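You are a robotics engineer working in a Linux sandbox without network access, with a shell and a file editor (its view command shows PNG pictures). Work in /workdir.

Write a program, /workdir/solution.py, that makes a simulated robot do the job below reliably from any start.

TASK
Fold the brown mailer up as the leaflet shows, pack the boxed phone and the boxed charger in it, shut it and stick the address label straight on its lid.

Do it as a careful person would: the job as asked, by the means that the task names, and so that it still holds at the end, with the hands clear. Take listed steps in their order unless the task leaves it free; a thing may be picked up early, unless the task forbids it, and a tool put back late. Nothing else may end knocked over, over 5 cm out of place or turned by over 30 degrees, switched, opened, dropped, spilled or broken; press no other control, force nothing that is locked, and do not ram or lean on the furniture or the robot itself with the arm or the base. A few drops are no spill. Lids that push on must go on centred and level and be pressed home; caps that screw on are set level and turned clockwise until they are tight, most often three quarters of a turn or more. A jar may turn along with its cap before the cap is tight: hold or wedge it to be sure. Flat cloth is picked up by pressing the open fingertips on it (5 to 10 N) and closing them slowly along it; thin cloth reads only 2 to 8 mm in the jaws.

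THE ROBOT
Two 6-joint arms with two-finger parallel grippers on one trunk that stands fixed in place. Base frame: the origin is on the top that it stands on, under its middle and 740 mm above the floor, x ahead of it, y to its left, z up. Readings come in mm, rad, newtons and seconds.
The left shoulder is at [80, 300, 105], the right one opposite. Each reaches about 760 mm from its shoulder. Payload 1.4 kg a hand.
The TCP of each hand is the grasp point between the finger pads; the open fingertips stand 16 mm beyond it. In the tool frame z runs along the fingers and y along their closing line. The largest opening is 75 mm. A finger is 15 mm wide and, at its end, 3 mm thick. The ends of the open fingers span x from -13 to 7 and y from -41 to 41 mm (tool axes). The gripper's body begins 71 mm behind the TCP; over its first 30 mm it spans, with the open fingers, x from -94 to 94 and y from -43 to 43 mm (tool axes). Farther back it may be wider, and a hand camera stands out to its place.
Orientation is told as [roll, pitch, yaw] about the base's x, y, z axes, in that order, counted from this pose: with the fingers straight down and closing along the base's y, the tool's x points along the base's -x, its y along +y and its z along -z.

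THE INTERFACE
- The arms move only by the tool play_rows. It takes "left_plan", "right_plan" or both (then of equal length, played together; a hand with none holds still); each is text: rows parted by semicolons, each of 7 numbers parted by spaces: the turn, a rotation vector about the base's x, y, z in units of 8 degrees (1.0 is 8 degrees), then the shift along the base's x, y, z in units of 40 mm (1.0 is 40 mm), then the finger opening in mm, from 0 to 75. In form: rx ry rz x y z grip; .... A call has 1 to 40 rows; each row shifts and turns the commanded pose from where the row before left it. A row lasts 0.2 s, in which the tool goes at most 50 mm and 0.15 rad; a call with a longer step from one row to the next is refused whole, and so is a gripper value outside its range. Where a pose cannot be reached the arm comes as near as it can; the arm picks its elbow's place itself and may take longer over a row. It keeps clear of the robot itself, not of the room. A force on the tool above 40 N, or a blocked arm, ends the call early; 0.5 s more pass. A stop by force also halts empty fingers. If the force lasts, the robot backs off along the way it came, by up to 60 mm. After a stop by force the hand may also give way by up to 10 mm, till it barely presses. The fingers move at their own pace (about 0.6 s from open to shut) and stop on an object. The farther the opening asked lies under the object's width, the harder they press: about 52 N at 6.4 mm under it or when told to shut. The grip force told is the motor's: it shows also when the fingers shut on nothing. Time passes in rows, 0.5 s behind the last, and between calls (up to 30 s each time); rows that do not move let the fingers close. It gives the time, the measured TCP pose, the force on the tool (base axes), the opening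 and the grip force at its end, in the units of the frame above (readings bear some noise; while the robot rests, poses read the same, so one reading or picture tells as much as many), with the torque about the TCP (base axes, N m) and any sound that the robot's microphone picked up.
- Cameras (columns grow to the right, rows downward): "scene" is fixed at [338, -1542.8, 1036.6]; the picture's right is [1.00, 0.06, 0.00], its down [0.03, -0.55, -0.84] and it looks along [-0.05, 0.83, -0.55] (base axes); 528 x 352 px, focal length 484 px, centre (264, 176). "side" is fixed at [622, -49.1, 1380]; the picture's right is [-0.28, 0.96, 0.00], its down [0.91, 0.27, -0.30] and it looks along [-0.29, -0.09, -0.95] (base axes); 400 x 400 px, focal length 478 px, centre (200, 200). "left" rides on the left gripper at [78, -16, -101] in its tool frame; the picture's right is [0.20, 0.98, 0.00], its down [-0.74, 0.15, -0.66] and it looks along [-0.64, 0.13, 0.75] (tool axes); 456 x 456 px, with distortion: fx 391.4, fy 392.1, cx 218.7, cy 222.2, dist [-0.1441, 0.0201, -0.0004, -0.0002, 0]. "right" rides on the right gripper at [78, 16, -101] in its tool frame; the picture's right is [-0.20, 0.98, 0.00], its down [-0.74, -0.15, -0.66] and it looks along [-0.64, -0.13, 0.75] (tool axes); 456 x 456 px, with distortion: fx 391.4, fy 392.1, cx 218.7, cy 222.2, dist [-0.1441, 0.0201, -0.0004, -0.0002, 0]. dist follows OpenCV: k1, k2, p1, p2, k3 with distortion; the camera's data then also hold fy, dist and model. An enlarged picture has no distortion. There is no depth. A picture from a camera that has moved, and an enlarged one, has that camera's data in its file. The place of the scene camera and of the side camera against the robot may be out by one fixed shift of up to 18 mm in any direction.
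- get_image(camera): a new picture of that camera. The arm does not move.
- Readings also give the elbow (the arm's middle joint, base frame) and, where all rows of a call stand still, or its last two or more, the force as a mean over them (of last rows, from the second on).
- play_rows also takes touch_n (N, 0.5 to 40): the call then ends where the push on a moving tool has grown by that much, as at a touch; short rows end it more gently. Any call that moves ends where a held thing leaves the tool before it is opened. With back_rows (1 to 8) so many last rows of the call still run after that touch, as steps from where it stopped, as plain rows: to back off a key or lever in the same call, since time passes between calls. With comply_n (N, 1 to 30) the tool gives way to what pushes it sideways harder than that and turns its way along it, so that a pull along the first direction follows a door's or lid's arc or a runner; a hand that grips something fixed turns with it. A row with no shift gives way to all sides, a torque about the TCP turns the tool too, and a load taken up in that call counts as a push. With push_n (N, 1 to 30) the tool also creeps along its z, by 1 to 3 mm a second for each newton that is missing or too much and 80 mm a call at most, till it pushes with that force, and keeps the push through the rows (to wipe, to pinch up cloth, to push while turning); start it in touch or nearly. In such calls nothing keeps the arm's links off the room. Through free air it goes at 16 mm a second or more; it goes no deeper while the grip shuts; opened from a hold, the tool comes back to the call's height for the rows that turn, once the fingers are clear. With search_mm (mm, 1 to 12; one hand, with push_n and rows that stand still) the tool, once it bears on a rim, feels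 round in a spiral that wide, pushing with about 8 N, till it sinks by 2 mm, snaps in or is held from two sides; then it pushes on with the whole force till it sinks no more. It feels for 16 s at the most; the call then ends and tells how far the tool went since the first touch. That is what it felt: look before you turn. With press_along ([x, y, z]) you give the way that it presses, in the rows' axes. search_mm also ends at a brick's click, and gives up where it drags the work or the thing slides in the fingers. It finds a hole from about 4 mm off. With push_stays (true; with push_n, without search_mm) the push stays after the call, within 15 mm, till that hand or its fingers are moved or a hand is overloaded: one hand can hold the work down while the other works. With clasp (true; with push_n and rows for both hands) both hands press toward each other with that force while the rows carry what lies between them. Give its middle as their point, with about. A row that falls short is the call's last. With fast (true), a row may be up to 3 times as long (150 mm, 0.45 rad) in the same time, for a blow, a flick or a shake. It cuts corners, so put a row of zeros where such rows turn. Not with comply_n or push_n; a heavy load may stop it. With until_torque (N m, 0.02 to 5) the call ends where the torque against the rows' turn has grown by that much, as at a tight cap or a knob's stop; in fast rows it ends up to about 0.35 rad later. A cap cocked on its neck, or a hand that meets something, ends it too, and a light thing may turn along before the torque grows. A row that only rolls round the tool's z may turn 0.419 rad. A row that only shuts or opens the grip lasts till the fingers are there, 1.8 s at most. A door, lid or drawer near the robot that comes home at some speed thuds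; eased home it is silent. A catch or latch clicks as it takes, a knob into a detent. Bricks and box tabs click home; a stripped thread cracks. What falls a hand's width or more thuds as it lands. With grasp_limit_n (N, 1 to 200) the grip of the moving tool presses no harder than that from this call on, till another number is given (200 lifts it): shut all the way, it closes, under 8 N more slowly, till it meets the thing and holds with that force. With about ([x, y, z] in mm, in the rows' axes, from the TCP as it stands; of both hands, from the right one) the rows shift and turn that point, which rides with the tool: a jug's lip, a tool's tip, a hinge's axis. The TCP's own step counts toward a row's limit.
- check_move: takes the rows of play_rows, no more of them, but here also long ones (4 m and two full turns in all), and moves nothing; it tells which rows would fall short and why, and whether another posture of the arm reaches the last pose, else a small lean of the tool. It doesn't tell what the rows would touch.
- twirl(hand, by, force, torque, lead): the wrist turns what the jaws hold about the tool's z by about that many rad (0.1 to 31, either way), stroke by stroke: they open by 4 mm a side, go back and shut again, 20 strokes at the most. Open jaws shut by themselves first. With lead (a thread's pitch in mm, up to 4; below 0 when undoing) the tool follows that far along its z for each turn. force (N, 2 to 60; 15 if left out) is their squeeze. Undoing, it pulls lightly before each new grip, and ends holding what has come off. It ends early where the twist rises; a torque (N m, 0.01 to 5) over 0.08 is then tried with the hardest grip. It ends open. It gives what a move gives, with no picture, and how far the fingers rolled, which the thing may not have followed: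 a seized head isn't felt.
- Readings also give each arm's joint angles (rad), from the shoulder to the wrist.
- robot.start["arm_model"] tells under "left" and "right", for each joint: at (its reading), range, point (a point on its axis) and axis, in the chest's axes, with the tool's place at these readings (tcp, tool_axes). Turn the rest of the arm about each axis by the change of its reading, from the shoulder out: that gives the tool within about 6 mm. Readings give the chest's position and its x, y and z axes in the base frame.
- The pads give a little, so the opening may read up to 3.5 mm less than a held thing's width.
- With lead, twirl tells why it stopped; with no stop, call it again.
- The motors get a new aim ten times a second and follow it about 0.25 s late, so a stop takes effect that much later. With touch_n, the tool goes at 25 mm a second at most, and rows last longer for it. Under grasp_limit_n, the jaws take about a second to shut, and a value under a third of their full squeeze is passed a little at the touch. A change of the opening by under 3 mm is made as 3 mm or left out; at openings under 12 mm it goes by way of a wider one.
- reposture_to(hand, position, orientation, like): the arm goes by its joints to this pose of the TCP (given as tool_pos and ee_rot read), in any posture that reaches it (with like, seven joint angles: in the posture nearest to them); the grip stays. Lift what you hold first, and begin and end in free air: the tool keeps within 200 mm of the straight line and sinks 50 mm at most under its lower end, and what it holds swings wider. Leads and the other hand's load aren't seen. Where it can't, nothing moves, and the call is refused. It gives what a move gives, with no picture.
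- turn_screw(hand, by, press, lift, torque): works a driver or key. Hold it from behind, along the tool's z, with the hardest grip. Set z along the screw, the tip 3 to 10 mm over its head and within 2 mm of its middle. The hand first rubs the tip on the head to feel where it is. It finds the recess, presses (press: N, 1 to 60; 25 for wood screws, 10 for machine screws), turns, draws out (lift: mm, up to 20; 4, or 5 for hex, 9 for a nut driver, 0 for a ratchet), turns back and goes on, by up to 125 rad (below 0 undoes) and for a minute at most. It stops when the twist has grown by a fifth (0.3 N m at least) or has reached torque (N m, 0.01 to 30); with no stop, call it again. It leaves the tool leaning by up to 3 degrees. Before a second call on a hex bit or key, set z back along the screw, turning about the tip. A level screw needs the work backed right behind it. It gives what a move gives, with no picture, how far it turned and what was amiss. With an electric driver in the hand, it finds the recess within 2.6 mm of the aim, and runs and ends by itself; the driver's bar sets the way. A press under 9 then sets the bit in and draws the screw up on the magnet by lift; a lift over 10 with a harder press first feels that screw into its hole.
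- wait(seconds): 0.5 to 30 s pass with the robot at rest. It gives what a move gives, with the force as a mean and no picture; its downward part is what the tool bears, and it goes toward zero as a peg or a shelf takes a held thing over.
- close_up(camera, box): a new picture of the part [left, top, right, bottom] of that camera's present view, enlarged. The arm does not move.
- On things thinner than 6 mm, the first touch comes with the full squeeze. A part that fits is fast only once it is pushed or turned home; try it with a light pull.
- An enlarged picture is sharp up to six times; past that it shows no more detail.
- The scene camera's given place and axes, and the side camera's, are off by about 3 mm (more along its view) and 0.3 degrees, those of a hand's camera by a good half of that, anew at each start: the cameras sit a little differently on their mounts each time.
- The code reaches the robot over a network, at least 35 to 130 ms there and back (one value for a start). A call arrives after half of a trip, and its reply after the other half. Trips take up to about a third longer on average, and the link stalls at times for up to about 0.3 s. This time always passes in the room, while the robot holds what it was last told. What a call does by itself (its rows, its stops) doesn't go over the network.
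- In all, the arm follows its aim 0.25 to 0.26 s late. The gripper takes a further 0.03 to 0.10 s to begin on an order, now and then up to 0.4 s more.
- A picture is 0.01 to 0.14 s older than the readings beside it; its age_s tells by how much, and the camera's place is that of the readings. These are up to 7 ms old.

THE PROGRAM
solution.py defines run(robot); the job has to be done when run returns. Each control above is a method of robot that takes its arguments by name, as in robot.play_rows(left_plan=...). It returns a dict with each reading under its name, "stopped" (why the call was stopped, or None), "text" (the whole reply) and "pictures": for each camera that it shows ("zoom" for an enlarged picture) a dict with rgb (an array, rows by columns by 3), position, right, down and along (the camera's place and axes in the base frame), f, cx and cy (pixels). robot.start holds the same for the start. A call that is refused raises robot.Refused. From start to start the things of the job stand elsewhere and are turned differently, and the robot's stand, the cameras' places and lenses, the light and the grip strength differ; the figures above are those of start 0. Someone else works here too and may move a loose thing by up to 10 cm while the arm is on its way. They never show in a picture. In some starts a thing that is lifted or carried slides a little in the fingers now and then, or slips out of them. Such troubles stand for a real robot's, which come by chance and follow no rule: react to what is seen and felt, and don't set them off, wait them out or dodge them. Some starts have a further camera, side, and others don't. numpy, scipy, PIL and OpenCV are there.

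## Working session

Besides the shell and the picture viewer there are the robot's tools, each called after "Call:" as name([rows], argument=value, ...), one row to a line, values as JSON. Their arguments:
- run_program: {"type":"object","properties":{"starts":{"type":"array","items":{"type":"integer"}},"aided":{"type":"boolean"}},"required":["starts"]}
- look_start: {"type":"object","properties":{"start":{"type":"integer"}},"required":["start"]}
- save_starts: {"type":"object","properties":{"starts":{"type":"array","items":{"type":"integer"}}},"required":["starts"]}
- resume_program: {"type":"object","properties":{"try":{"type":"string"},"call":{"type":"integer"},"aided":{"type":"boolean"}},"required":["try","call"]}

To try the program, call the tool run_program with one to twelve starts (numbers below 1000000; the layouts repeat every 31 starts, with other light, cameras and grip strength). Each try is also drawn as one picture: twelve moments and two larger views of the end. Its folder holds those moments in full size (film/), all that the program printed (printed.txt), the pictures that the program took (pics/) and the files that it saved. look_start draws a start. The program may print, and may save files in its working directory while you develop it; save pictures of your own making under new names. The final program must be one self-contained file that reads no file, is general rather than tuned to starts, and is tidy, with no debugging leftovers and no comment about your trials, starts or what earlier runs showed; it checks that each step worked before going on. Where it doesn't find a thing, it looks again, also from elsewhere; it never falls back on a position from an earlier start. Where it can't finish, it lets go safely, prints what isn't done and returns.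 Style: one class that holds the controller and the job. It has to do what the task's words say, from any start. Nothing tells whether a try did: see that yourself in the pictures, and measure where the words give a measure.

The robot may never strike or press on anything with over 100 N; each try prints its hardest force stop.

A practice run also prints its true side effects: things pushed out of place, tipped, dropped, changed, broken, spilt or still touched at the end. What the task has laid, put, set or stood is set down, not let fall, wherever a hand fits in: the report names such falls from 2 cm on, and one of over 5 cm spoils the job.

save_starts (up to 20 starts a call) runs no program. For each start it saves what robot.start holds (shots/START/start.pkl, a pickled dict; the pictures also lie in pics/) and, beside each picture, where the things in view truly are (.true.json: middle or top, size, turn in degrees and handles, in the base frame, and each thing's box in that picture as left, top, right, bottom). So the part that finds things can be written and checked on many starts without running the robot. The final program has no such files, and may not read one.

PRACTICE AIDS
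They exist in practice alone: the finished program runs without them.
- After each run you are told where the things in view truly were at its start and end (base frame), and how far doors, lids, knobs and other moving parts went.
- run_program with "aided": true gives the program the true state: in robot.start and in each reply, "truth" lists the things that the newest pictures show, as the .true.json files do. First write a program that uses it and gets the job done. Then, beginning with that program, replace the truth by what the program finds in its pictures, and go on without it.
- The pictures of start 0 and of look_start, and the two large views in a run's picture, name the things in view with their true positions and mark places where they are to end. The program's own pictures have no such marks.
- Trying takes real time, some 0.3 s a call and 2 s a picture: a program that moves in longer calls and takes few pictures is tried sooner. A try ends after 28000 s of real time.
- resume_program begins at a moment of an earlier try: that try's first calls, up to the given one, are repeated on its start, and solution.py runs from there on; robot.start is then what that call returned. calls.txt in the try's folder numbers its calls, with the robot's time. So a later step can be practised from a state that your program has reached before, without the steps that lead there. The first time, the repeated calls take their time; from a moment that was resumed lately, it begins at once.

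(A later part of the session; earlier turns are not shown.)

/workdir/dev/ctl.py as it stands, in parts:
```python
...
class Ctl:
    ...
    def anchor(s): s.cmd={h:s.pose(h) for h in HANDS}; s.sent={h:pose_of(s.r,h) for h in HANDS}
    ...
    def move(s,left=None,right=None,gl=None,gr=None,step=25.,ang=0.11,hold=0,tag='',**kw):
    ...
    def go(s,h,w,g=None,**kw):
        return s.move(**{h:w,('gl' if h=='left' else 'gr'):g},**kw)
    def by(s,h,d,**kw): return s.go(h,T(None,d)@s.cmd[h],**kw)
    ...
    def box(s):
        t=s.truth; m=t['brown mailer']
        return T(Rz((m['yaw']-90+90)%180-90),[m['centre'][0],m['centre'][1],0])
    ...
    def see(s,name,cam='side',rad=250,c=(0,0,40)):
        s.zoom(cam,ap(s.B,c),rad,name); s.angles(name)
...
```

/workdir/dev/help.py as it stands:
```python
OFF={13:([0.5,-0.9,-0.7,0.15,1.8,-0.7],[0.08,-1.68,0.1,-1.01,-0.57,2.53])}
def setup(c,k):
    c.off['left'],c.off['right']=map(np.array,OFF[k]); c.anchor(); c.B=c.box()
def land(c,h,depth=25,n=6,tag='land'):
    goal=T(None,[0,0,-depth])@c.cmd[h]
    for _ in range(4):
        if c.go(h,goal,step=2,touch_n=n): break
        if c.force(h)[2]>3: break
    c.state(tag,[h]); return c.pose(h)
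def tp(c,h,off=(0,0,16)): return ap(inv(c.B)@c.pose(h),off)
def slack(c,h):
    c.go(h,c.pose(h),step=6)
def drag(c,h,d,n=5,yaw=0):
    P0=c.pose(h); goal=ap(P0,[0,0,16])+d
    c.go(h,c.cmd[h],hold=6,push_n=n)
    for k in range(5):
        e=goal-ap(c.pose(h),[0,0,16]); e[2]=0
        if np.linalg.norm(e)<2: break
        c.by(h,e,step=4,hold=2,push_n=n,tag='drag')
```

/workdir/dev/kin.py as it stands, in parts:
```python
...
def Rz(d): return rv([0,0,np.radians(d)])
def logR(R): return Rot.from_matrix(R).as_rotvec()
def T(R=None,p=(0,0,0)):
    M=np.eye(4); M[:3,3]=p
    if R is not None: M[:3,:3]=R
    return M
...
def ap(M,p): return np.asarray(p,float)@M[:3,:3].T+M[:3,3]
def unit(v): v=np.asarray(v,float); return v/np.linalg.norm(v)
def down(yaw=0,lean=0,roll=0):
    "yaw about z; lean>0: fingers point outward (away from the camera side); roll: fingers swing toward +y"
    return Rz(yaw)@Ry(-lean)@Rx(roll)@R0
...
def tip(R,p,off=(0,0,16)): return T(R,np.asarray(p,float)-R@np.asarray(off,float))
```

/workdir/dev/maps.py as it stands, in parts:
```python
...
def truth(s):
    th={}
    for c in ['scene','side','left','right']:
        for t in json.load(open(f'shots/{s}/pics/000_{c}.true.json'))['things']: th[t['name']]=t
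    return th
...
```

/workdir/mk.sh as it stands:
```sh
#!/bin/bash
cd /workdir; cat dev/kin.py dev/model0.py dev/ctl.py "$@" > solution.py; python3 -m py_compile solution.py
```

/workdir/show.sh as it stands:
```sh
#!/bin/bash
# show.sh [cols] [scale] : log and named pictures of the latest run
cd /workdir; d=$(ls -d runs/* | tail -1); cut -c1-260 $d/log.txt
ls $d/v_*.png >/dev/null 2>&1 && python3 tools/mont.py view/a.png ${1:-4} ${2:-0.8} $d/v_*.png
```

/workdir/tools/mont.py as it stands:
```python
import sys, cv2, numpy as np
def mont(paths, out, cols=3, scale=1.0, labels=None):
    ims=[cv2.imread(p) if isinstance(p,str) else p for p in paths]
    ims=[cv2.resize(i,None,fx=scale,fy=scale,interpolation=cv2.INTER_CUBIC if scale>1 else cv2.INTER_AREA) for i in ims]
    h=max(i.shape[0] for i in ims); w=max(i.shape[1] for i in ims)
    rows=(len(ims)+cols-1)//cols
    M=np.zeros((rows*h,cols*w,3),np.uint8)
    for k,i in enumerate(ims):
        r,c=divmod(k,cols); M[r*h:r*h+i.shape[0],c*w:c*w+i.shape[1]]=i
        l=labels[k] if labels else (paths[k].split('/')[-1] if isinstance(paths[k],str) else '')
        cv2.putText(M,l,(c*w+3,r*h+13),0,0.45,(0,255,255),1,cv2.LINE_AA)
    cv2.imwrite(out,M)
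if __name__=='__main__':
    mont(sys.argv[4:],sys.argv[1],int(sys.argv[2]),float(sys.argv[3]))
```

View /workdir/view/a.png

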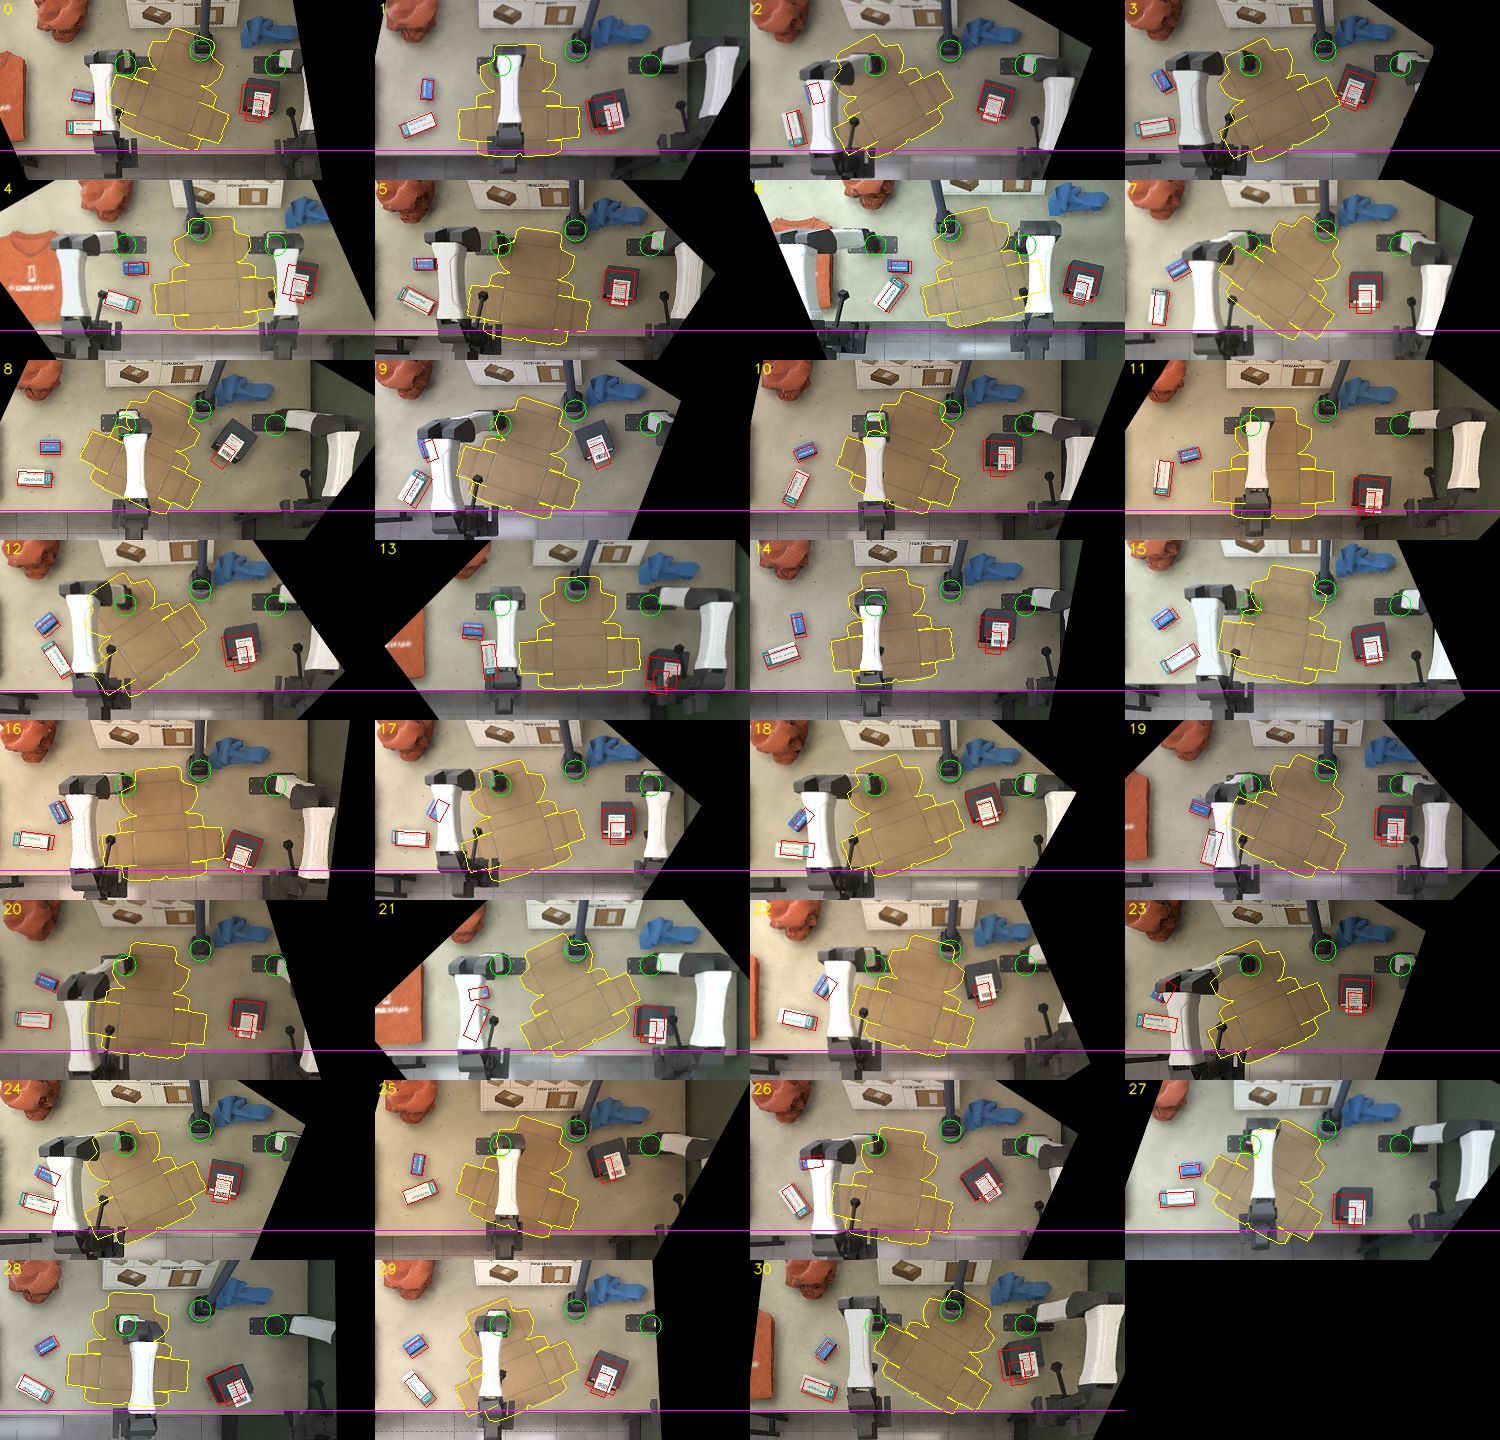

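```bash
cd /workdir; cat >> dev/help.py <<'E'
def cd(a): return np.cos(np.radians(a))
def sd(a): return np.sin(np.radians(a))
def shove(c,h,goal,R,at=(-30,0,8)):
    for k in range(4):
        B=c.B=c.box(); d=goal[:3,3]-B[:3,3]; turn=np.degrees(logR(goal[:3,:3]@B[:3,:3].T)[2])
        if np.linalg.norm(d)<6 and abs(turn)<3: return
        A=tip(Rz(-turn/2)@R,ap(B,at)); Z=tip(Rz(turn/2)@R,ap(goal,at)); e=Z[:3,3]-A[:3,3]
        Z=T(None,unit(e)*12)@Z
        c.go(h,[T(None,[0,0,25])@A,A],g=70); c.go(h,A,hold=5,push_n=5); c.go(h,Z,step=5,ang=0.04,hold=2,push_n=5,tag='drag')
        c.go(h,T(None,[0,0,25]-unit(e)*8)@c.cmd[h],step=10); c.anchor(); c.see('drag')
    c.B=c.box()
E
cat > dev/e5.py <<'E'
def exp(c):
    c.off['left']=np.array([0,-1.3,-0.5,-0.5,0,0.]); c.off['right']=c.off['left'].copy(); c.anchor(); c.B=c.box()
    c.move(left=T(down(-30,20),[360,250,170]),gl=60)
    shove(c,'right',T(Rz(0),[310,-280,0]),down(0,0))
    B=c.B
    RL=down(-60,35); L=lambda p:B@tip(RL,p)
    RR=down(0,0,10); Rr=lambda p,R=RR:B@tip(R,p,(6,0,16))
    c.move(left=[T(down(-50,30),[330,0,170]),L([-35,75,50]),L([-35,75,15])],right=[Rr([130,-70,45]),Rr([150,-70,30])],gr=0,tag='above')
    land(c,'left',n=8); c.by('left',[0,0,-5],hold=2,tag='press')
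    c.go('right',Rr([150,-70,-15]));c.go('right',Rr([105,-70,-15]),step=4,hold=2,tag='in')
    arc=lambda a,r:np.array([66.4+r*cd(a),-70,r*sd(a)])
    c.go('right',[Rr(arc(a,63)-[25,0,15]) for a in (15,30,45,60,75,90)],step=4,hold=2,tag='90'); c.see('90',rad=200)
    for a in (110,130,150,170):
        c.go('right',Rr(arc(a,45)+[-28*sd(a),0,8*cd(a)]),step=4,hold=2,tag=f'a{a}'); c.see(f'a{a}',rad=200)
    c.go('right',[Rr([70,-70,60]),Rr([110,-70,70])],step=8,hold=2); c.see('off',rad=200)
    c.go('left',[L([-35,75,50]),T(down(-50,30),[330,0,170])])
    B=c.B=c.box(); a=c.truth['front wall']['now']
    G=lambda z:B@T(down(90,0),[66.4+45*cd(a),0,z])
    c.go('right',[G(90)],g=60); c.go('right',G(42)); c.go('right',None,g=0,hold=3,tag='grip'); c.see('grip','scene',rad=300)
    for k in range(3):
        c.by('right',[0,0,25],step=5,hold=2,tag='lift'); c.see('lift','scene',rad=220,c=(-100,0,30))
E
./mk.sh dev/help.py dev/e5.py
```

```text
(no output)
```

Call:
run_program(starts=[28], aided=true)

```text
start 28: the program ran to its end; ended at 80 s after 51 calls; force stops 0; side effects: none; picture: runs/012_start28/film.png
truly, at the start (base frame, mm): brown mailer middle [249.0, -290.0, 2.0], turned 87.0 degrees; boxed phone middle [315.0, -657.0, 9.0], turned -119.0 degrees; brown mailer inside top [245.0, -290.0, 3.0], turned 87.0 degrees; boxed charger middle [142.0, -611.0, 10.0], turned -59.0 degrees; address label middle [332.0, 119.0, 75.0], turned 114.0 degrees; brown mailer front wall middle [346.0, -296.0, 2.0], turned to 0.0 degrees (shut 90.0, open 0.0); brown mailer right front ear middle [353.0, -161.0, 2.0], turned to -0.0 degrees (shut 90.0, open 0.0); brown mailer left front ear middle [337.0, -431.0, 2.0], turned to -0.0 degrees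 (shut 90.0, open 0.0); brown mailer right outer wall middle [257.0, -151.0, 2.0], turned to 0.0 degrees (shut 90.0, open 0.0); label feeder middle [297.0, 103.0, 38.0], turned 114.0 degrees; brown mailer left outer wall middle [241.0, -430.0, 2.0], turned to 0.0 degrees (shut 90.0, open 0.0); brown mailer right wall top middle [259.0, -116.0, 2.0], turned to 0.0 degrees (shut 90.0, open 0.0); brown mailer left wall top middle [239.0, -465.0, 2.0], turned to 0.0 degrees (shut 90.0, open 0.0); brown mailer back wall middle [151.0, -285.0, 2.0], turned to -0.0 degrees (shut 90.0, open 0.0); brown mailer right inner wall middle [261.0, -81.0, 2.0], turned to 0.0 degrees (shut 90.0, open 0.0); brown mailer left inner wall middle [237.0, -499.0, 2.0], turned to 0.0 degrees (shut 90.0, open 0.0)
truly, at the end (base frame, mm): brown mailer middle [295.0, -284.0, 2.0], turned 84.0 degrees; boxed phone middle [315.0, -657.0, 9.0], turned -119.0 degrees; brown mailer inside top [291.0, -284.0, 3.0], turned 84.0 degrees; boxed charger middle [142.0, -611.0, 10.0], turned -59.0 degrees; address label middle [332.0, 119.0, 75.0], turned 114.0 degrees; brown mailer front wall middle [392.0, -295.0, 2.0], turned to 0.9 degrees (shut 90.0, open 0.0); label feeder middle [297.0, 103.0, 38.0], turned 114.0 degrees; brown mailer right front ear middle [406.0, -161.0, 2.0], turned to 0.4 degrees (shut 90.0, open 0.0); brown mailer left front ear middle [377.0, -429.0, 2.0], turned to 0.0 degrees (shut 90.0, open 0.0); brown mailer right inner wall middle [318.0, -76.0, 3.0], turned to -0.0 degrees (shut 90.0, open 0.0); brown mailer right wall top middle [314.0, -110.0, 2.0], turned to -0.0 degrees (shut 90.0, open 0.0); brown mailer right outer wall middle [310.0, -145.0, 2.0], turned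 to 0.6 degrees (shut 90.0, open 0.0); brown mailer left outer wall middle [280.0, -423.0, 2.0], turned to 0.1 degrees (shut 90.0, open 0.0); brown mailer back wall middle [197.0, -273.0, 2.0], turned to 0.0 degrees (shut 90.0, open 0.0); brown mailer left wall top middle [276.0, -458.0, 2.0], turned to 0.0 degrees (shut 90.0, open 0.0); brown mailer right back ear middle [214.0, -140.0, 2.0], turned to 0.6 degrees (shut 90.0, open 0.0)
truly, parts that move: brown mailer front wall turns from 90 (shut) to 0 (open) degrees: 0 at the start, 0 to 0.9 on the way, 0.9 at the end; brown mailer right front ear turns from 90 (shut) to 0 (open) degrees: -0 at the start, -0 to 0.4 on the way, 0.4 at the end; brown mailer left front ear turns from 90 (shut) to 0 (open) degrees: -0 at the start, -0 to -0 on the way, 0 at the end; brown mailer right outer wall turns from 90 (shut) to 0 (open) degrees: 0 at the start, 0 to 0.6 on the way, 0.6 at the end; brown mailer left outer wall turns from 90 (shut) to 0 (open) degrees: 0 at the start, 0 to 0.1 on the way, 0.1 at the end; brown mailer right wall top turns from 90 (shut) to 0 (open) degrees: 0 at the start, 0 to 0 on the way, -0 at the end; brown mailer left wall top turns from 90 (shut) to 0 (open) degrees: 0 at the start, 0 to 0 on the way, 0 at the end; brown mailer back wall turns from 90 (shut) to 0 (open) degrees: -0 at the start, -0 to -0 on the way, 0 at the end
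```

```bash
cd /workdir; ./show.sh 4 0.7
```

```text
#4 10s drag r tip[24.1  9.3  4.1] lag[18.4  3.6  3.9] rl[ 1.3 -4.2  0.9] F[-3.8 -0.5  6.6] w70.1
  TRUTH drag [283.0, -287.0, 2.0] 88.0 0 fw=0
#9 17s drag r tip[-12.2   6.5   4.3] lag[20.7  2.6  3.7] rl[ 0.8 -3.6  0.3] F[-4.9 -1.1  5.9] w70.1
  TRUTH drag [297.0, -285.0, 2.0] 89.0 0 fw=0
#14 23s drag r tip[-21.3   6.1   4.4] lag[15.5  2.4  3.6] rl[ 0.6 -3.4  0.4] F[-4.5 -1.   4.2] w70.1
  TRUTH drag [302.0, -282.0, 2.0] 89.0 0 fw=0
#19 29s drag r tip[-26.9   1.7   4.5] lag[16.7  2.   3.5] rl[ 0.3 -3.   0.5] F[-4.8 -0.9  5.3] w70.1
  TRUTH drag [306.0, -282.0, 2.0] 90.0 0 fw=0
#22 35s above l tip[-32.7  73.2  16.3] lag[-2.3  1.8 -1.3] rl[0.2 0.1 0.5] F[-0.8 -0.9  1. ] w60.0
#22 35s above r tip[154.8 -69.8  32.5] lag[ 1.2 -0.2 -2.5] rl[-0.1  0.2 -0.1] F[-5.6  1.1 -2. ] w0.0
#25 40s land l tip[-33.5  72.7   7.9] lag[0. 0. 0.] rl[0. 0. 0.] F[-1.  -2.7  3.8] w60.0
#26 42s press l tip[-33.3  73.    6.9] lag[-0.2 -0.3 -4. ] rl[ 0.  -0.1  0. ] F[-1.   1.6  4.9] w60.0
#28 46s in r tip[125.  -75.7 -12.9] lag[-14.    5.7  -2.1] rl[ 1.2  3.6 -0.2] F[ 3.4 -1.6  0.6] w0.0
#29 53s 90 r tip[ 46.4 -70.3  51. ] lag[ 1.   0.3 -3. ] rl[ 0.3 -0.1  0.2] F[ 3.3 -0.9  0.3] w0.0
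  TRUTH 90 [295.0, -284.0, 2.0] 84.0 0 fw=1 low=0 rbe=1 rfe=0 rlw=1 row=1
#31 55s a110 r tip[ 28.4 -70.8  42.2] lag[ 2.3  0.8 -2.7] rl[ 0.3 -0.2  0.2] F[ 3.5 -1.1  0. ] w0.0
  TRUTH a110 [295.0, -284.0, 2.0] 84.0 0 fw=1 low=0 rbe=1 rfe=0 rlw=1? row=1
#33 57s a130 r tip[ 19.3 -71.   31.9] lag[ 2.7  1.  -2.5] rl[ 0.3 -0.1  0.2] F[ 3.5 -0.4  0.2] w0.0
  TRUTH a130 [295.0, -284.0, 2.0] 84.0 0 fw=1 low=0 rbe=1 rfe=0 rlw=1? row=1
#35 59s a150 r tip[ 15.6 -70.4  18.7] lag[ 3.8  0.4 -3.1] rl[0.3 0.  0.2] F[ 1.6 -0.1  0.8] w0.0
  TRUTH a150 [295.0, -284.0, 2.0] 84.0 0 fw=1 low=0 rbe=1 rfe=0 rlw=1? row=1
#37 61s a170 r tip[ 19.7 -71.5   4. ] lag[ 3.5  1.5 -4. ] rl[0.3 0.1 0.2] F[-0.7  0.3  0.9] w0.0
  TRUTH a170 [295.0, -284.0, 2.0] 84.0 0 fw=1 low=0 rbe=1 rfe=0 rlw=1? row=1
  TRUTH off [295.0, -284.0, 2.0] 84.0 0 fw=1 low=0 rbe=1 rfe=0 rlw=1 row=1
#44 74s grip r tip[109.3  -1.3  29.3] lag[ 2.2  1.  -3.3] rl[-0.3  0.1  0. ] F[-0.8 -0.1  0.2] w0.0
  TRUTH grip [295.0, -284.0, 2.0] 84.0 0 fw=1 low=0 rbe=1? rfe=0 rlw=1? row=1
#46 76s lift r tip[109.6   0.6  53.7] lag[ 1.7 -0.8 -2.7] rl[-0.4  0.1 -0.2] F[ 0.8 -0.3 -0.9] w0.0
  TRUTH lift [295.0, -284.0, 2.0] 84.0 0 fw=1 low=0 rbe=1? rfe=0 rlw=1? row=1
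#48 78s lift r tip[109.7  -0.2  77.2] lag[ 1.7  0.  -1.2] rl[-0.3 -0.   0. ] F[-0.1  0.5 -1.4] w0.0
  TRUTH lift [295.0, -284.0, 2.0] 84.0 0 fw=1 low=0 rbe=1 rfe=0 rlw=1? row=1
#50 80s lift r tip[108.9   0.9 102.9] lag[ 2.4 -1.2 -1.9] rl[-0.4  0.1 -0.2] F[-0.7 -0.7 -1.4] w0.0
  TRUTH lift [295.0, -284.0, 2.0] 84.0 0 fw=1 low=0 rbe=1 rfe=0 rlw=1? row=1
```

View /workdir/view/a.png

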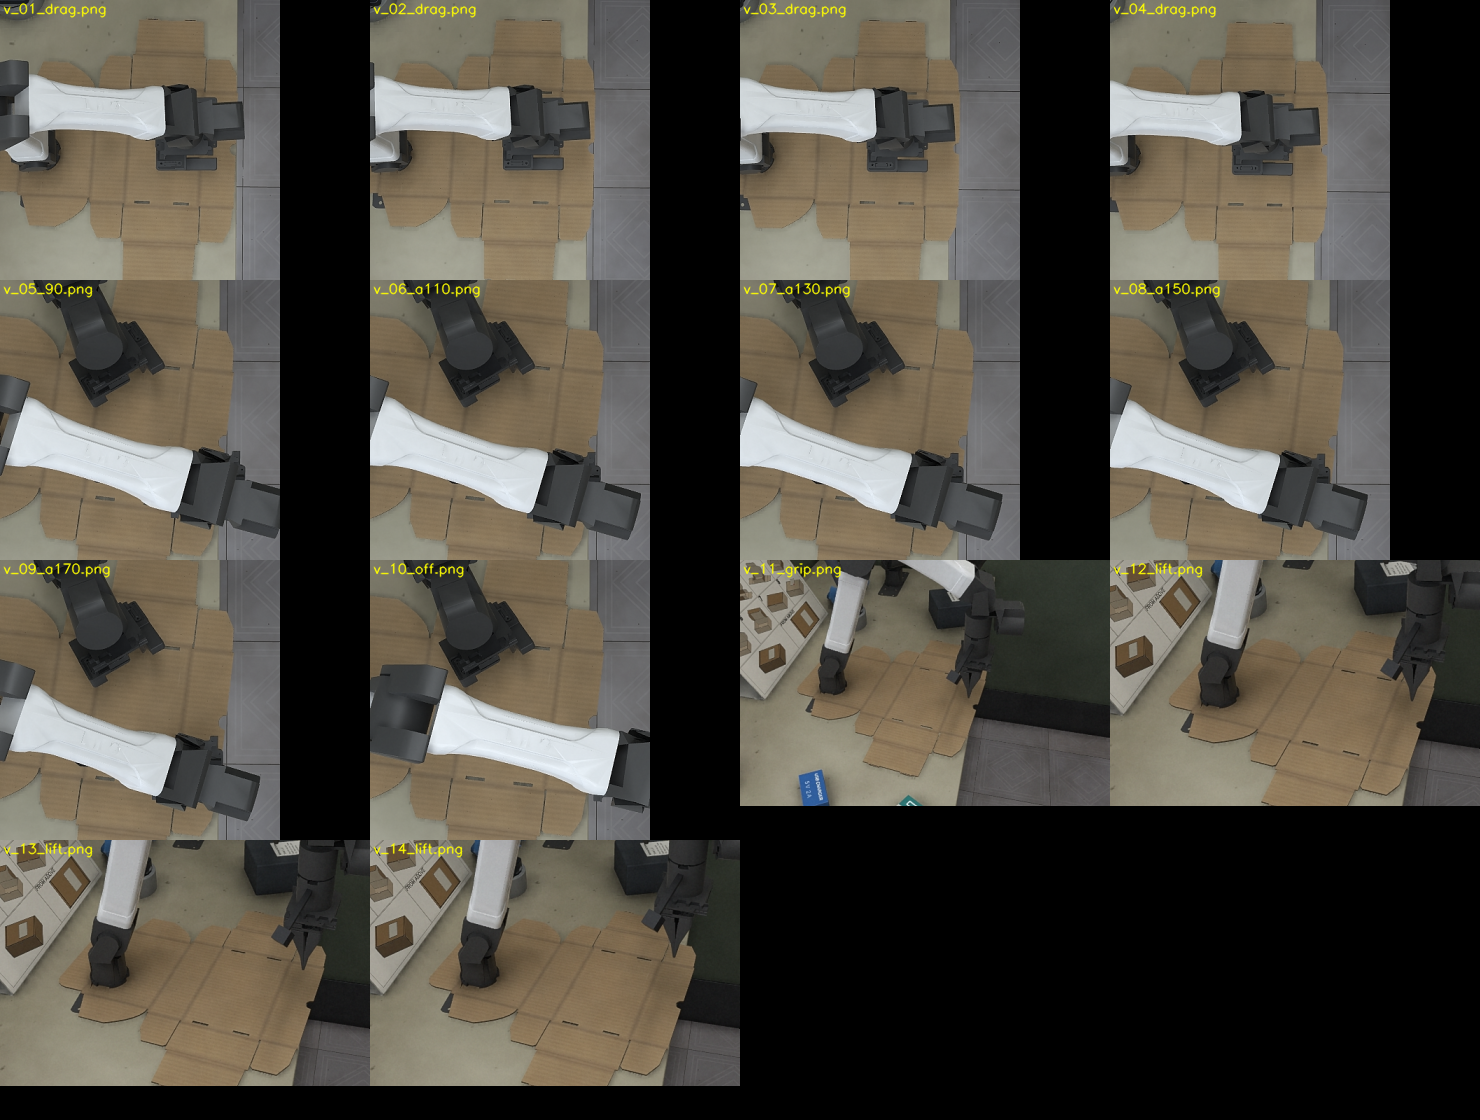

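```bash
cd /workdir; ls; ls dev tools runs; cat dev/kin.py; cat dev/ctl.py; cat dev/help.py
```

```text
__pycache__
dev
mk.sh
pics
runs
shots
show.sh
solution.py
start0
tools
view
dev:
blank.py
ctl.py
e1.py
e2.py
e3.py
e4.py
e5.py
fit1.py
help.py
kin.py
maps.py
model0.py
reach.py
rect.py
v1.py
v2.py
v3.py
v3b.py

runs:
003_start14
004_start4
005_start0
006_start13
007_start13
008_start13
009_start13
010_start13
011_start13
012_start28

tools:
mont.py
import numpy as np, cv2, json, time, pickle
from scipy.spatial.transform import Rotation as Rot
np.set_printoptions(precision=1, suppress=True, linewidth=200)
R0=np.diag([-1.,1,-1])
HANDS=('left','right')
def rv(v): return Rot.from_rotvec(np.asarray(v,float)).as_matrix()
def Rx(d): return rv([np.radians(d),0,0])
def Ry(d): return rv([0,np.radians(d),0])
def Rz(d): return rv([0,0,np.radians(d)])
def logR(R): return Rot.from_matrix(R).as_rotvec()
def T(R=None,p=(0,0,0)):
    M=np.eye(4); M[:3,3]=p
    if R is not None: M[:3,:3]=R
    return M
def inv(M): return T(M[:3,:3].T,-M[:3,:3].T@M[:3,3])
def ap(M,p): return np.asarray(p,float)@M[:3,:3].T+M[:3,3]
def unit(v): v=np.asarray(v,float); return v/np.linalg.norm(v)
def down(yaw=0,lean=0,roll=0):
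    "yaw about z; lean>0: fingers point outward (away from the camera side); roll: fingers swing toward +y"
    return Rz(yaw)@Ry(-lean)@Rx(roll)@R0
def pose_of(r,h): return T(Rot.from_euler('xyz',r[h+'_ee_rot']).as_matrix()@R0,r[h+'_tool_pos'])
J=[0,1,3,4,5,6]
class Arm:
    def __init__(s,m):
        s.at=np.array(m['at'])[J]; s.rng=np.array(m['range'])[J]
        s.pt=np.array(m['point'])[J]+[0,0,105.]; s.ax=np.array(m['axis'])[J]; s.ax/=np.linalg.norm(s.ax,axis=1)[:,None]
        u,_,vt=np.linalg.svd(np.array(m['tool_axes']).T)
        s.tool=T(u@vt,np.array(m['tcp'])+[0,0,105.])
    def frames(s,q):
        M=np.eye(4); out=[]
        for i in range(6):
            R=cv2.Rodrigues(s.ax[i]*(q[i]-s.at[i]))[0]
            M=M@T(R,s.pt[i]-R@s.pt[i]); out.append(M)
        return out
    def fk(s,q): return s.frames(q)[-1]@s.tool
    def jac(s,q):
        F=s.frames(q); P=F[-1]@s.tool
        A=np.array([F[i][:3,:3]@s.ax[i] for i in range(6)]); O=np.array([ap(F[i],s.pt[i]) for i in range(6)])
        return P,np.hstack([np.cross(A,P[:3,3]-O),A]).T
    def ik(s,M,q=None,it=40,clip=True):
        q=np.array(s.at if q is None else q,float)
        W=np.array([1,1,1,200,200,200.])
        for _ in range(it):
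            P,Jm=s.jac(q)
            e=np.r_[M[:3,3]-P[:3,3],cv2.Rodrigues(M[:3,:3]@P[:3,:3].T)[0].ravel()]*W
            if np.linalg.norm(e)<0.05: break
            Jw=Jm*W[:,None]
            d=np.linalg.solve(Jw.T@Jw+25*np.eye(6),Jw.T@e)
            q=q+d*min(1,0.4/np.abs(d).max())
            if clip: q=np.clip(q,s.rng[:,0],s.rng[:,1])
        return q,np.linalg.norm(e)
def cam_T(p):
    R=np.array([p['right'],p['down'],p['along']],float).T
    u,_,vt=np.linalg.svd(R)
    return T(u@vt,p['position'])
def project(p,X,C=None):
    C=cam_T(p) if C is None else C
    Y=ap(inv(C),X); x=Y[...,0]/Y[...,2]; y=Y[...,1]/Y[...,2]
    d=p.get('dist')
    if d is not None:
        r2=np.minimum(x*x+y*y,2.0); k=1+d[0]*r2+d[1]*r2*r2
        x,y=x*k+2*d[2]*x*y+d[3]*(r2+2*x*x),y*k+d[2]*(r2+2*y*y)+2*d[3]*x*y
    return np.stack([p['f']*x+p['cx']-0.5,p.get('fy',p['f'])*y+p['cy']-0.5],-1)
def grav(a,q):
    F=a.frames(q); pt=a.pt
    ms=[(1,1.3,(pt[1]+pt[2])/2),(2,0.9,(pt[2]+pt[3])/2+[40,0,0]),(3,0.45,pt[4]),(4,0.35,pt[5]+[0,0,20]),(5,0.7,pt[5]+[-5,0,-50])]
    tau=np.zeros(6); cs=[(k,m,ap(F[k],c)) for k,m,c in ms]
    for j in range(1,6):
        ax=F[j][:3,:3]@a.ax[j]; o=ap(F[j],pt[j])
        for k,m,c in cs:
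            if k>=j: tau[j]+=-9.81e-3*m*(ax[0]*(c[1]-o[1])-ax[1]*(c[0]-o[0]))
    return tau
SAG=np.array([0,.14,.14,.55,.55,0])
def orient(z,x):
    "tool axes from the finger direction z and the rough direction x of the camera side"
    z=unit(z); x=unit(np.asarray(x,float)-z*(z@x)); return np.array([x,np.cross(z,x),z]).T
def tip(R,p,off=(0,0,16)): return T(R,np.asarray(p,float)-R@np.asarray(off,float))
SKIP=('left_','right_','time','chest','right joints','left joints','hardest press','stops so far')
class Ctl:
    def __init__(s,robot):
        s.robot=robot; s.r=robot.start; s.f=open('log.txt','w'); s.rec=[]
        s.arm={h:Arm(ARM_MODEL[h] if 'arm_model' not in s.r else s.r['arm_model'][h]) for h in HANDS}
        s.off={h:np.zeros(6) for h in HANDS}
        s.sent={h:pose_of(s.r,h) for h in HANDS}
        s.grip={h:float(np.clip(s.r[h+'_gripper_width'],0,75)) for h in HANDS}
        s.truth={}; s.note(s.r); s.n=0
        s.cams=dict(s.r.get('pictures',{})); s.anchor()
    def anchor(s): s.cmd={h:s.pose(h) for h in HANDS}; s.sent={h:pose_of(s.r,h) for h in HANDS}
    def log(s,*a): print(*a,file=s.f,flush=True)
    def note(s,r):
        for t in r.get('truth',[]) or []: s.truth[t['name'].replace('brown mailer ','')]=dict(t,at=r.get('time',s.r['time']))
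    def bend(s,h,q): return np.radians(s.off[h]+SAG*grav(s.arm[h],q))
    def pose(s,h):
        q=s.q(h); a=s.arm[h]
        return a.fk(q+s.bend(h,q))@inv(a.fk(q))@pose_of(s.r,h)
    def q(s,h): return np.array(s.r[h+'_joint angles'])[J]
    def force(s,h): return np.array(s.r.get(h+'_mean force',s.r[h+'_wrist_force']))
    def state(s,tag='',hands=HANDS):
        for h in hands:
            P=s.pose(h); C=s.cmd[h]; tp=ap(P,[0,0,16])
            s.log(f"#{s.n} {s.r['time']:.0f}s {tag} {h[0]} tip{ap(inv(s.B),tp) if hasattr(s,'B') else tp} lag{ap(C,[0,0,16])-tp} rl{np.degrees(logR(C[:3,:3]@P[:3,:3].T))} F{s.force(h)} w{s.r[h+'_gripper_width']}")
    def move(s,left=None,right=None,gl=None,gr=None,step=25.,ang=0.11,hold=0,tag='',**kw):
        ways={h:(w if isinstance(w,list) else [w]) for h,w in (('left',left),('right',right)) if w is not None}
        for h,g in (('left',gl),('right',gr)):
            if g is not None:
                s.grip[h]=g; ways.setdefault(h,[s.cmd[h]])
        n=max(len(w) for w in ways.values())
        seq={h:[s.cmd[h]] for h in ways}
        for k in range(n):
            tg={h:w[min(k,len(w)-1)] for h,w in ways.items()}
            m=1
            for h in ways:
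                A=seq[h][-1]; B=tg[h]
                m=max(m,int(np.ceil(np.linalg.norm(B[:3,3]-A[:3,3])/step-1e-6)),int(np.ceil(np.linalg.norm(logR(B[:3,:3]@A[:3,:3].T))/ang-1e-6)))
            for h in ways:
                A=seq[h][-1]; B=tg[h]; w=logR(B[:3,:3]@A[:3,:3].T)
                seq[h]+=[T(rv(w*i/m)@A[:3,:3],A[:3,3]+(B[:3,3]-A[:3,3])*i/m) for i in range(1,m+1)]
        out={}
        for h in ways:
            seq[h]+=[seq[h][-1]]*hold
            a=s.arm[h]; q=s.q(h); out[h]=[s.sent[h]]; worst=0
            for k,M in enumerate(seq[h][1:]):
                if np.allclose(M,seq[h][k]): out[h].append(out[h][-1]); continue
                q,e=a.ik(M,q,clip=False); qr=q-s.bend(h,q)
                over=np.maximum(qr-a.rng[:,1],a.rng[:,0]-qr)
                if max(over.max(),e/50)>max(worst,0.005): worst=max(over.max(),e/50); wj=(k,over.argmax()+1,round(e,1))
                out[h].append(a.fk(qr)@inv(a.fk(q))@M)
            if worst: s.log('   !! limit',h,tag,wj,round(np.degrees(worst),1))
        N=len(next(iter(seq.values())))-1; ok=True
        for a in range(0,N,40):
            b=min(N,a+40); args={}
            for h in ways:
                rows=[]
                for i in range(a,b):
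                    A,B=out[h][i],out[h][i+1]
                    v=np.r_[logR(B[:3,:3]@A[:3,:3].T)/np.radians(8),(B[:3,3]-A[:3,3])/40]
                    rows.append(' '.join(f'{x:.5f}' for x in v)+f' {s.grip[h]:.1f}')
                args[h+'_plan']=';'.join(rows)
            s.r=s.robot.play_rows(**args,**kw); s.n+=1; s.note(s.r)
            extra=[l for l in s.r['text'].split('\n') if not l.startswith(SKIP)]
            extra=[l for l in extra if 'changed by as much' not in l]
            if extra: s.log('   >>',' | '.join(extra)[:200])
            for h in ways: s.cmd[h]=seq[h][b]; s.sent[h]=out[h][b]
            if s.r['stopped'] or 'out of reach' in s.r['text']:
                for h in ways: s.cmd[h]=s.pose(h); s.sent[h]=pose_of(s.r,h)
                ok=False; break
        if tag: s.state(tag,list(ways))
        return ok
    def go(s,h,w,g=None,**kw):
        return s.move(**{h:w,('gl' if h=='left' else 'gr'):g},**kw)
    def by(s,h,d,**kw): return s.go(h,T(None,d)@s.cmd[h],**kw)
    def pic(s,cam,name=None):
        r=s.robot.get_image(camera=cam); s.n+=1; s.note(r); p=r['pictures'][cam]; s.cams[cam]=p
        s.keep(p,cam,name); return p
    def keep(s,p,cam,name):
        s.rec.append(dict(cam=cam,name=name,pic=p,n=s.n,r={k:v for k,v in s.r.items() if k not in('pictures','text','truth')},truth=dict(s.truth),cmd={h:s.cmd[h].copy() for h in HANDS},est={h:s.pose(h) for h in HANDS}))
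        if name: cv2.imwrite(f'v_{len(s.rec):02d}_{name}.png',p['rgb'][:,:,::-1])
    def zoom(s,cam,c,rad,name=None):
        if cam not in s.cams: s.pic(cam)
        p=s.cams[cam]; H,W=p['rgb'].shape[:2]
        u,v=project(p,np.array(c,float)); w=min(H/2,p['f']*rad/np.linalg.norm(np.array(c)-p['position'])); wx=w*W/H
        u=np.clip(u,wx,W-wx); v=np.clip(v,w,H-w)
        r=s.robot.close_up(camera=cam,box=[int(max(0,u-wx)),int(max(0,v-w)),int(min(W,u+wx)),int(min(H,v+w))]); s.n+=1; s.note(r)
        z=r['pictures']['zoom']; s.keep(z,cam+'_zoom',name); return z
    def save(s): pickle.dump(s.rec,open('rec.pkl','wb'))
    def box(s):
        t=s.truth; m=t['brown mailer']
        return T(Rz((m['yaw']-90+90)%180-90),[m['centre'][0],m['centre'][1],0])
    def angles(s,tag=''):
        m=s.truth['brown mailer']; now=max(t['at'] for t in s.truth.values())
        s.log('  TRUTH',tag,m['centre'],m['yaw'],m['tilt'],' '.join(f"{''.join(w[0] for w in k.split())}={t['now']:.0f}{'?' if t['at']<now-1 else ''}" for k,t in sorted(s.truth.items()) if 'now' in t and (t['now'] or 0)))
    def see(s,name,cam='side',rad=250,c=(0,0,40)):
        s.zoom(cam,ap(s.B,c),rad,name); s.angles(name)
def run(robot):
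    c=Ctl(robot)
    try: exp(c)
    except Exception:
        import traceback; c.log(traceback.format_exc())
    finally: c.save()
OFF={13:([0.5,-0.9,-0.7,0.15,1.8,-0.7],[0.08,-1.68,0.1,-1.01,-0.57,2.53])}
def setup(c,k):
    c.off['left'],c.off['right']=map(np.array,OFF[k]); c.anchor(); c.B=c.box()
def land(c,h,depth=25,n=6,tag='land'):
    goal=T(None,[0,0,-depth])@c.cmd[h]
    for _ in range(4):
        if c.go(h,goal,step=2,touch_n=n): break
        if c.force(h)[2]>3: break
    c.state(tag,[h]); return c.pose(h)
def tp(c,h,off=(0,0,16)): return ap(inv(c.B)@c.pose(h),off)
def slack(c,h):
    c.go(h,c.pose(h),step=6)
def drag(c,h,d,n=5,yaw=0):
    P0=c.pose(h); goal=ap(P0,[0,0,16])+d
    c.go(h,c.cmd[h],hold=6,push_n=n)
    for k in range(5):
        e=goal-ap(c.pose(h),[0,0,16]); e[2]=0
        if np.linalg.norm(e)<2: break
        c.by(h,e,step=4,hold=2,push_n=n,tag='drag')
def cd(a): return np.cos(np.radians(a))
def sd(a): return np.sin(np.radians(a))
def shove(c,h,goal,R,at=(-30,0,8)):
    for k in range(4):
        B=c.B=c.box(); d=goal[:3,3]-B[:3,3]; turn=np.degrees(logR(goal[:3,:3]@B[:3,:3].T)[2])
        if np.linalg.norm(d)<6 and abs(turn)<3: return
        A=tip(Rz(-turn/2)@R,ap(B,at)); Z=tip(Rz(turn/2)@R,ap(goal,at)); e=Z[:3,3]-A[:3,3]
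        Z=T(None,unit(e)*12)@Z
        c.go(h,[T(None,[0,0,25])@A,A],g=70); c.go(h,A,hold=5,push_n=5); c.go(h,Z,step=5,ang=0.04,hold=2,push_n=5,tag='drag')
        c.go(h,T(None,[0,0,25]-unit(e)*8)@c.cmd[h],step=10); c.anchor(); c.see('drag')
    c.B=c.box()
```

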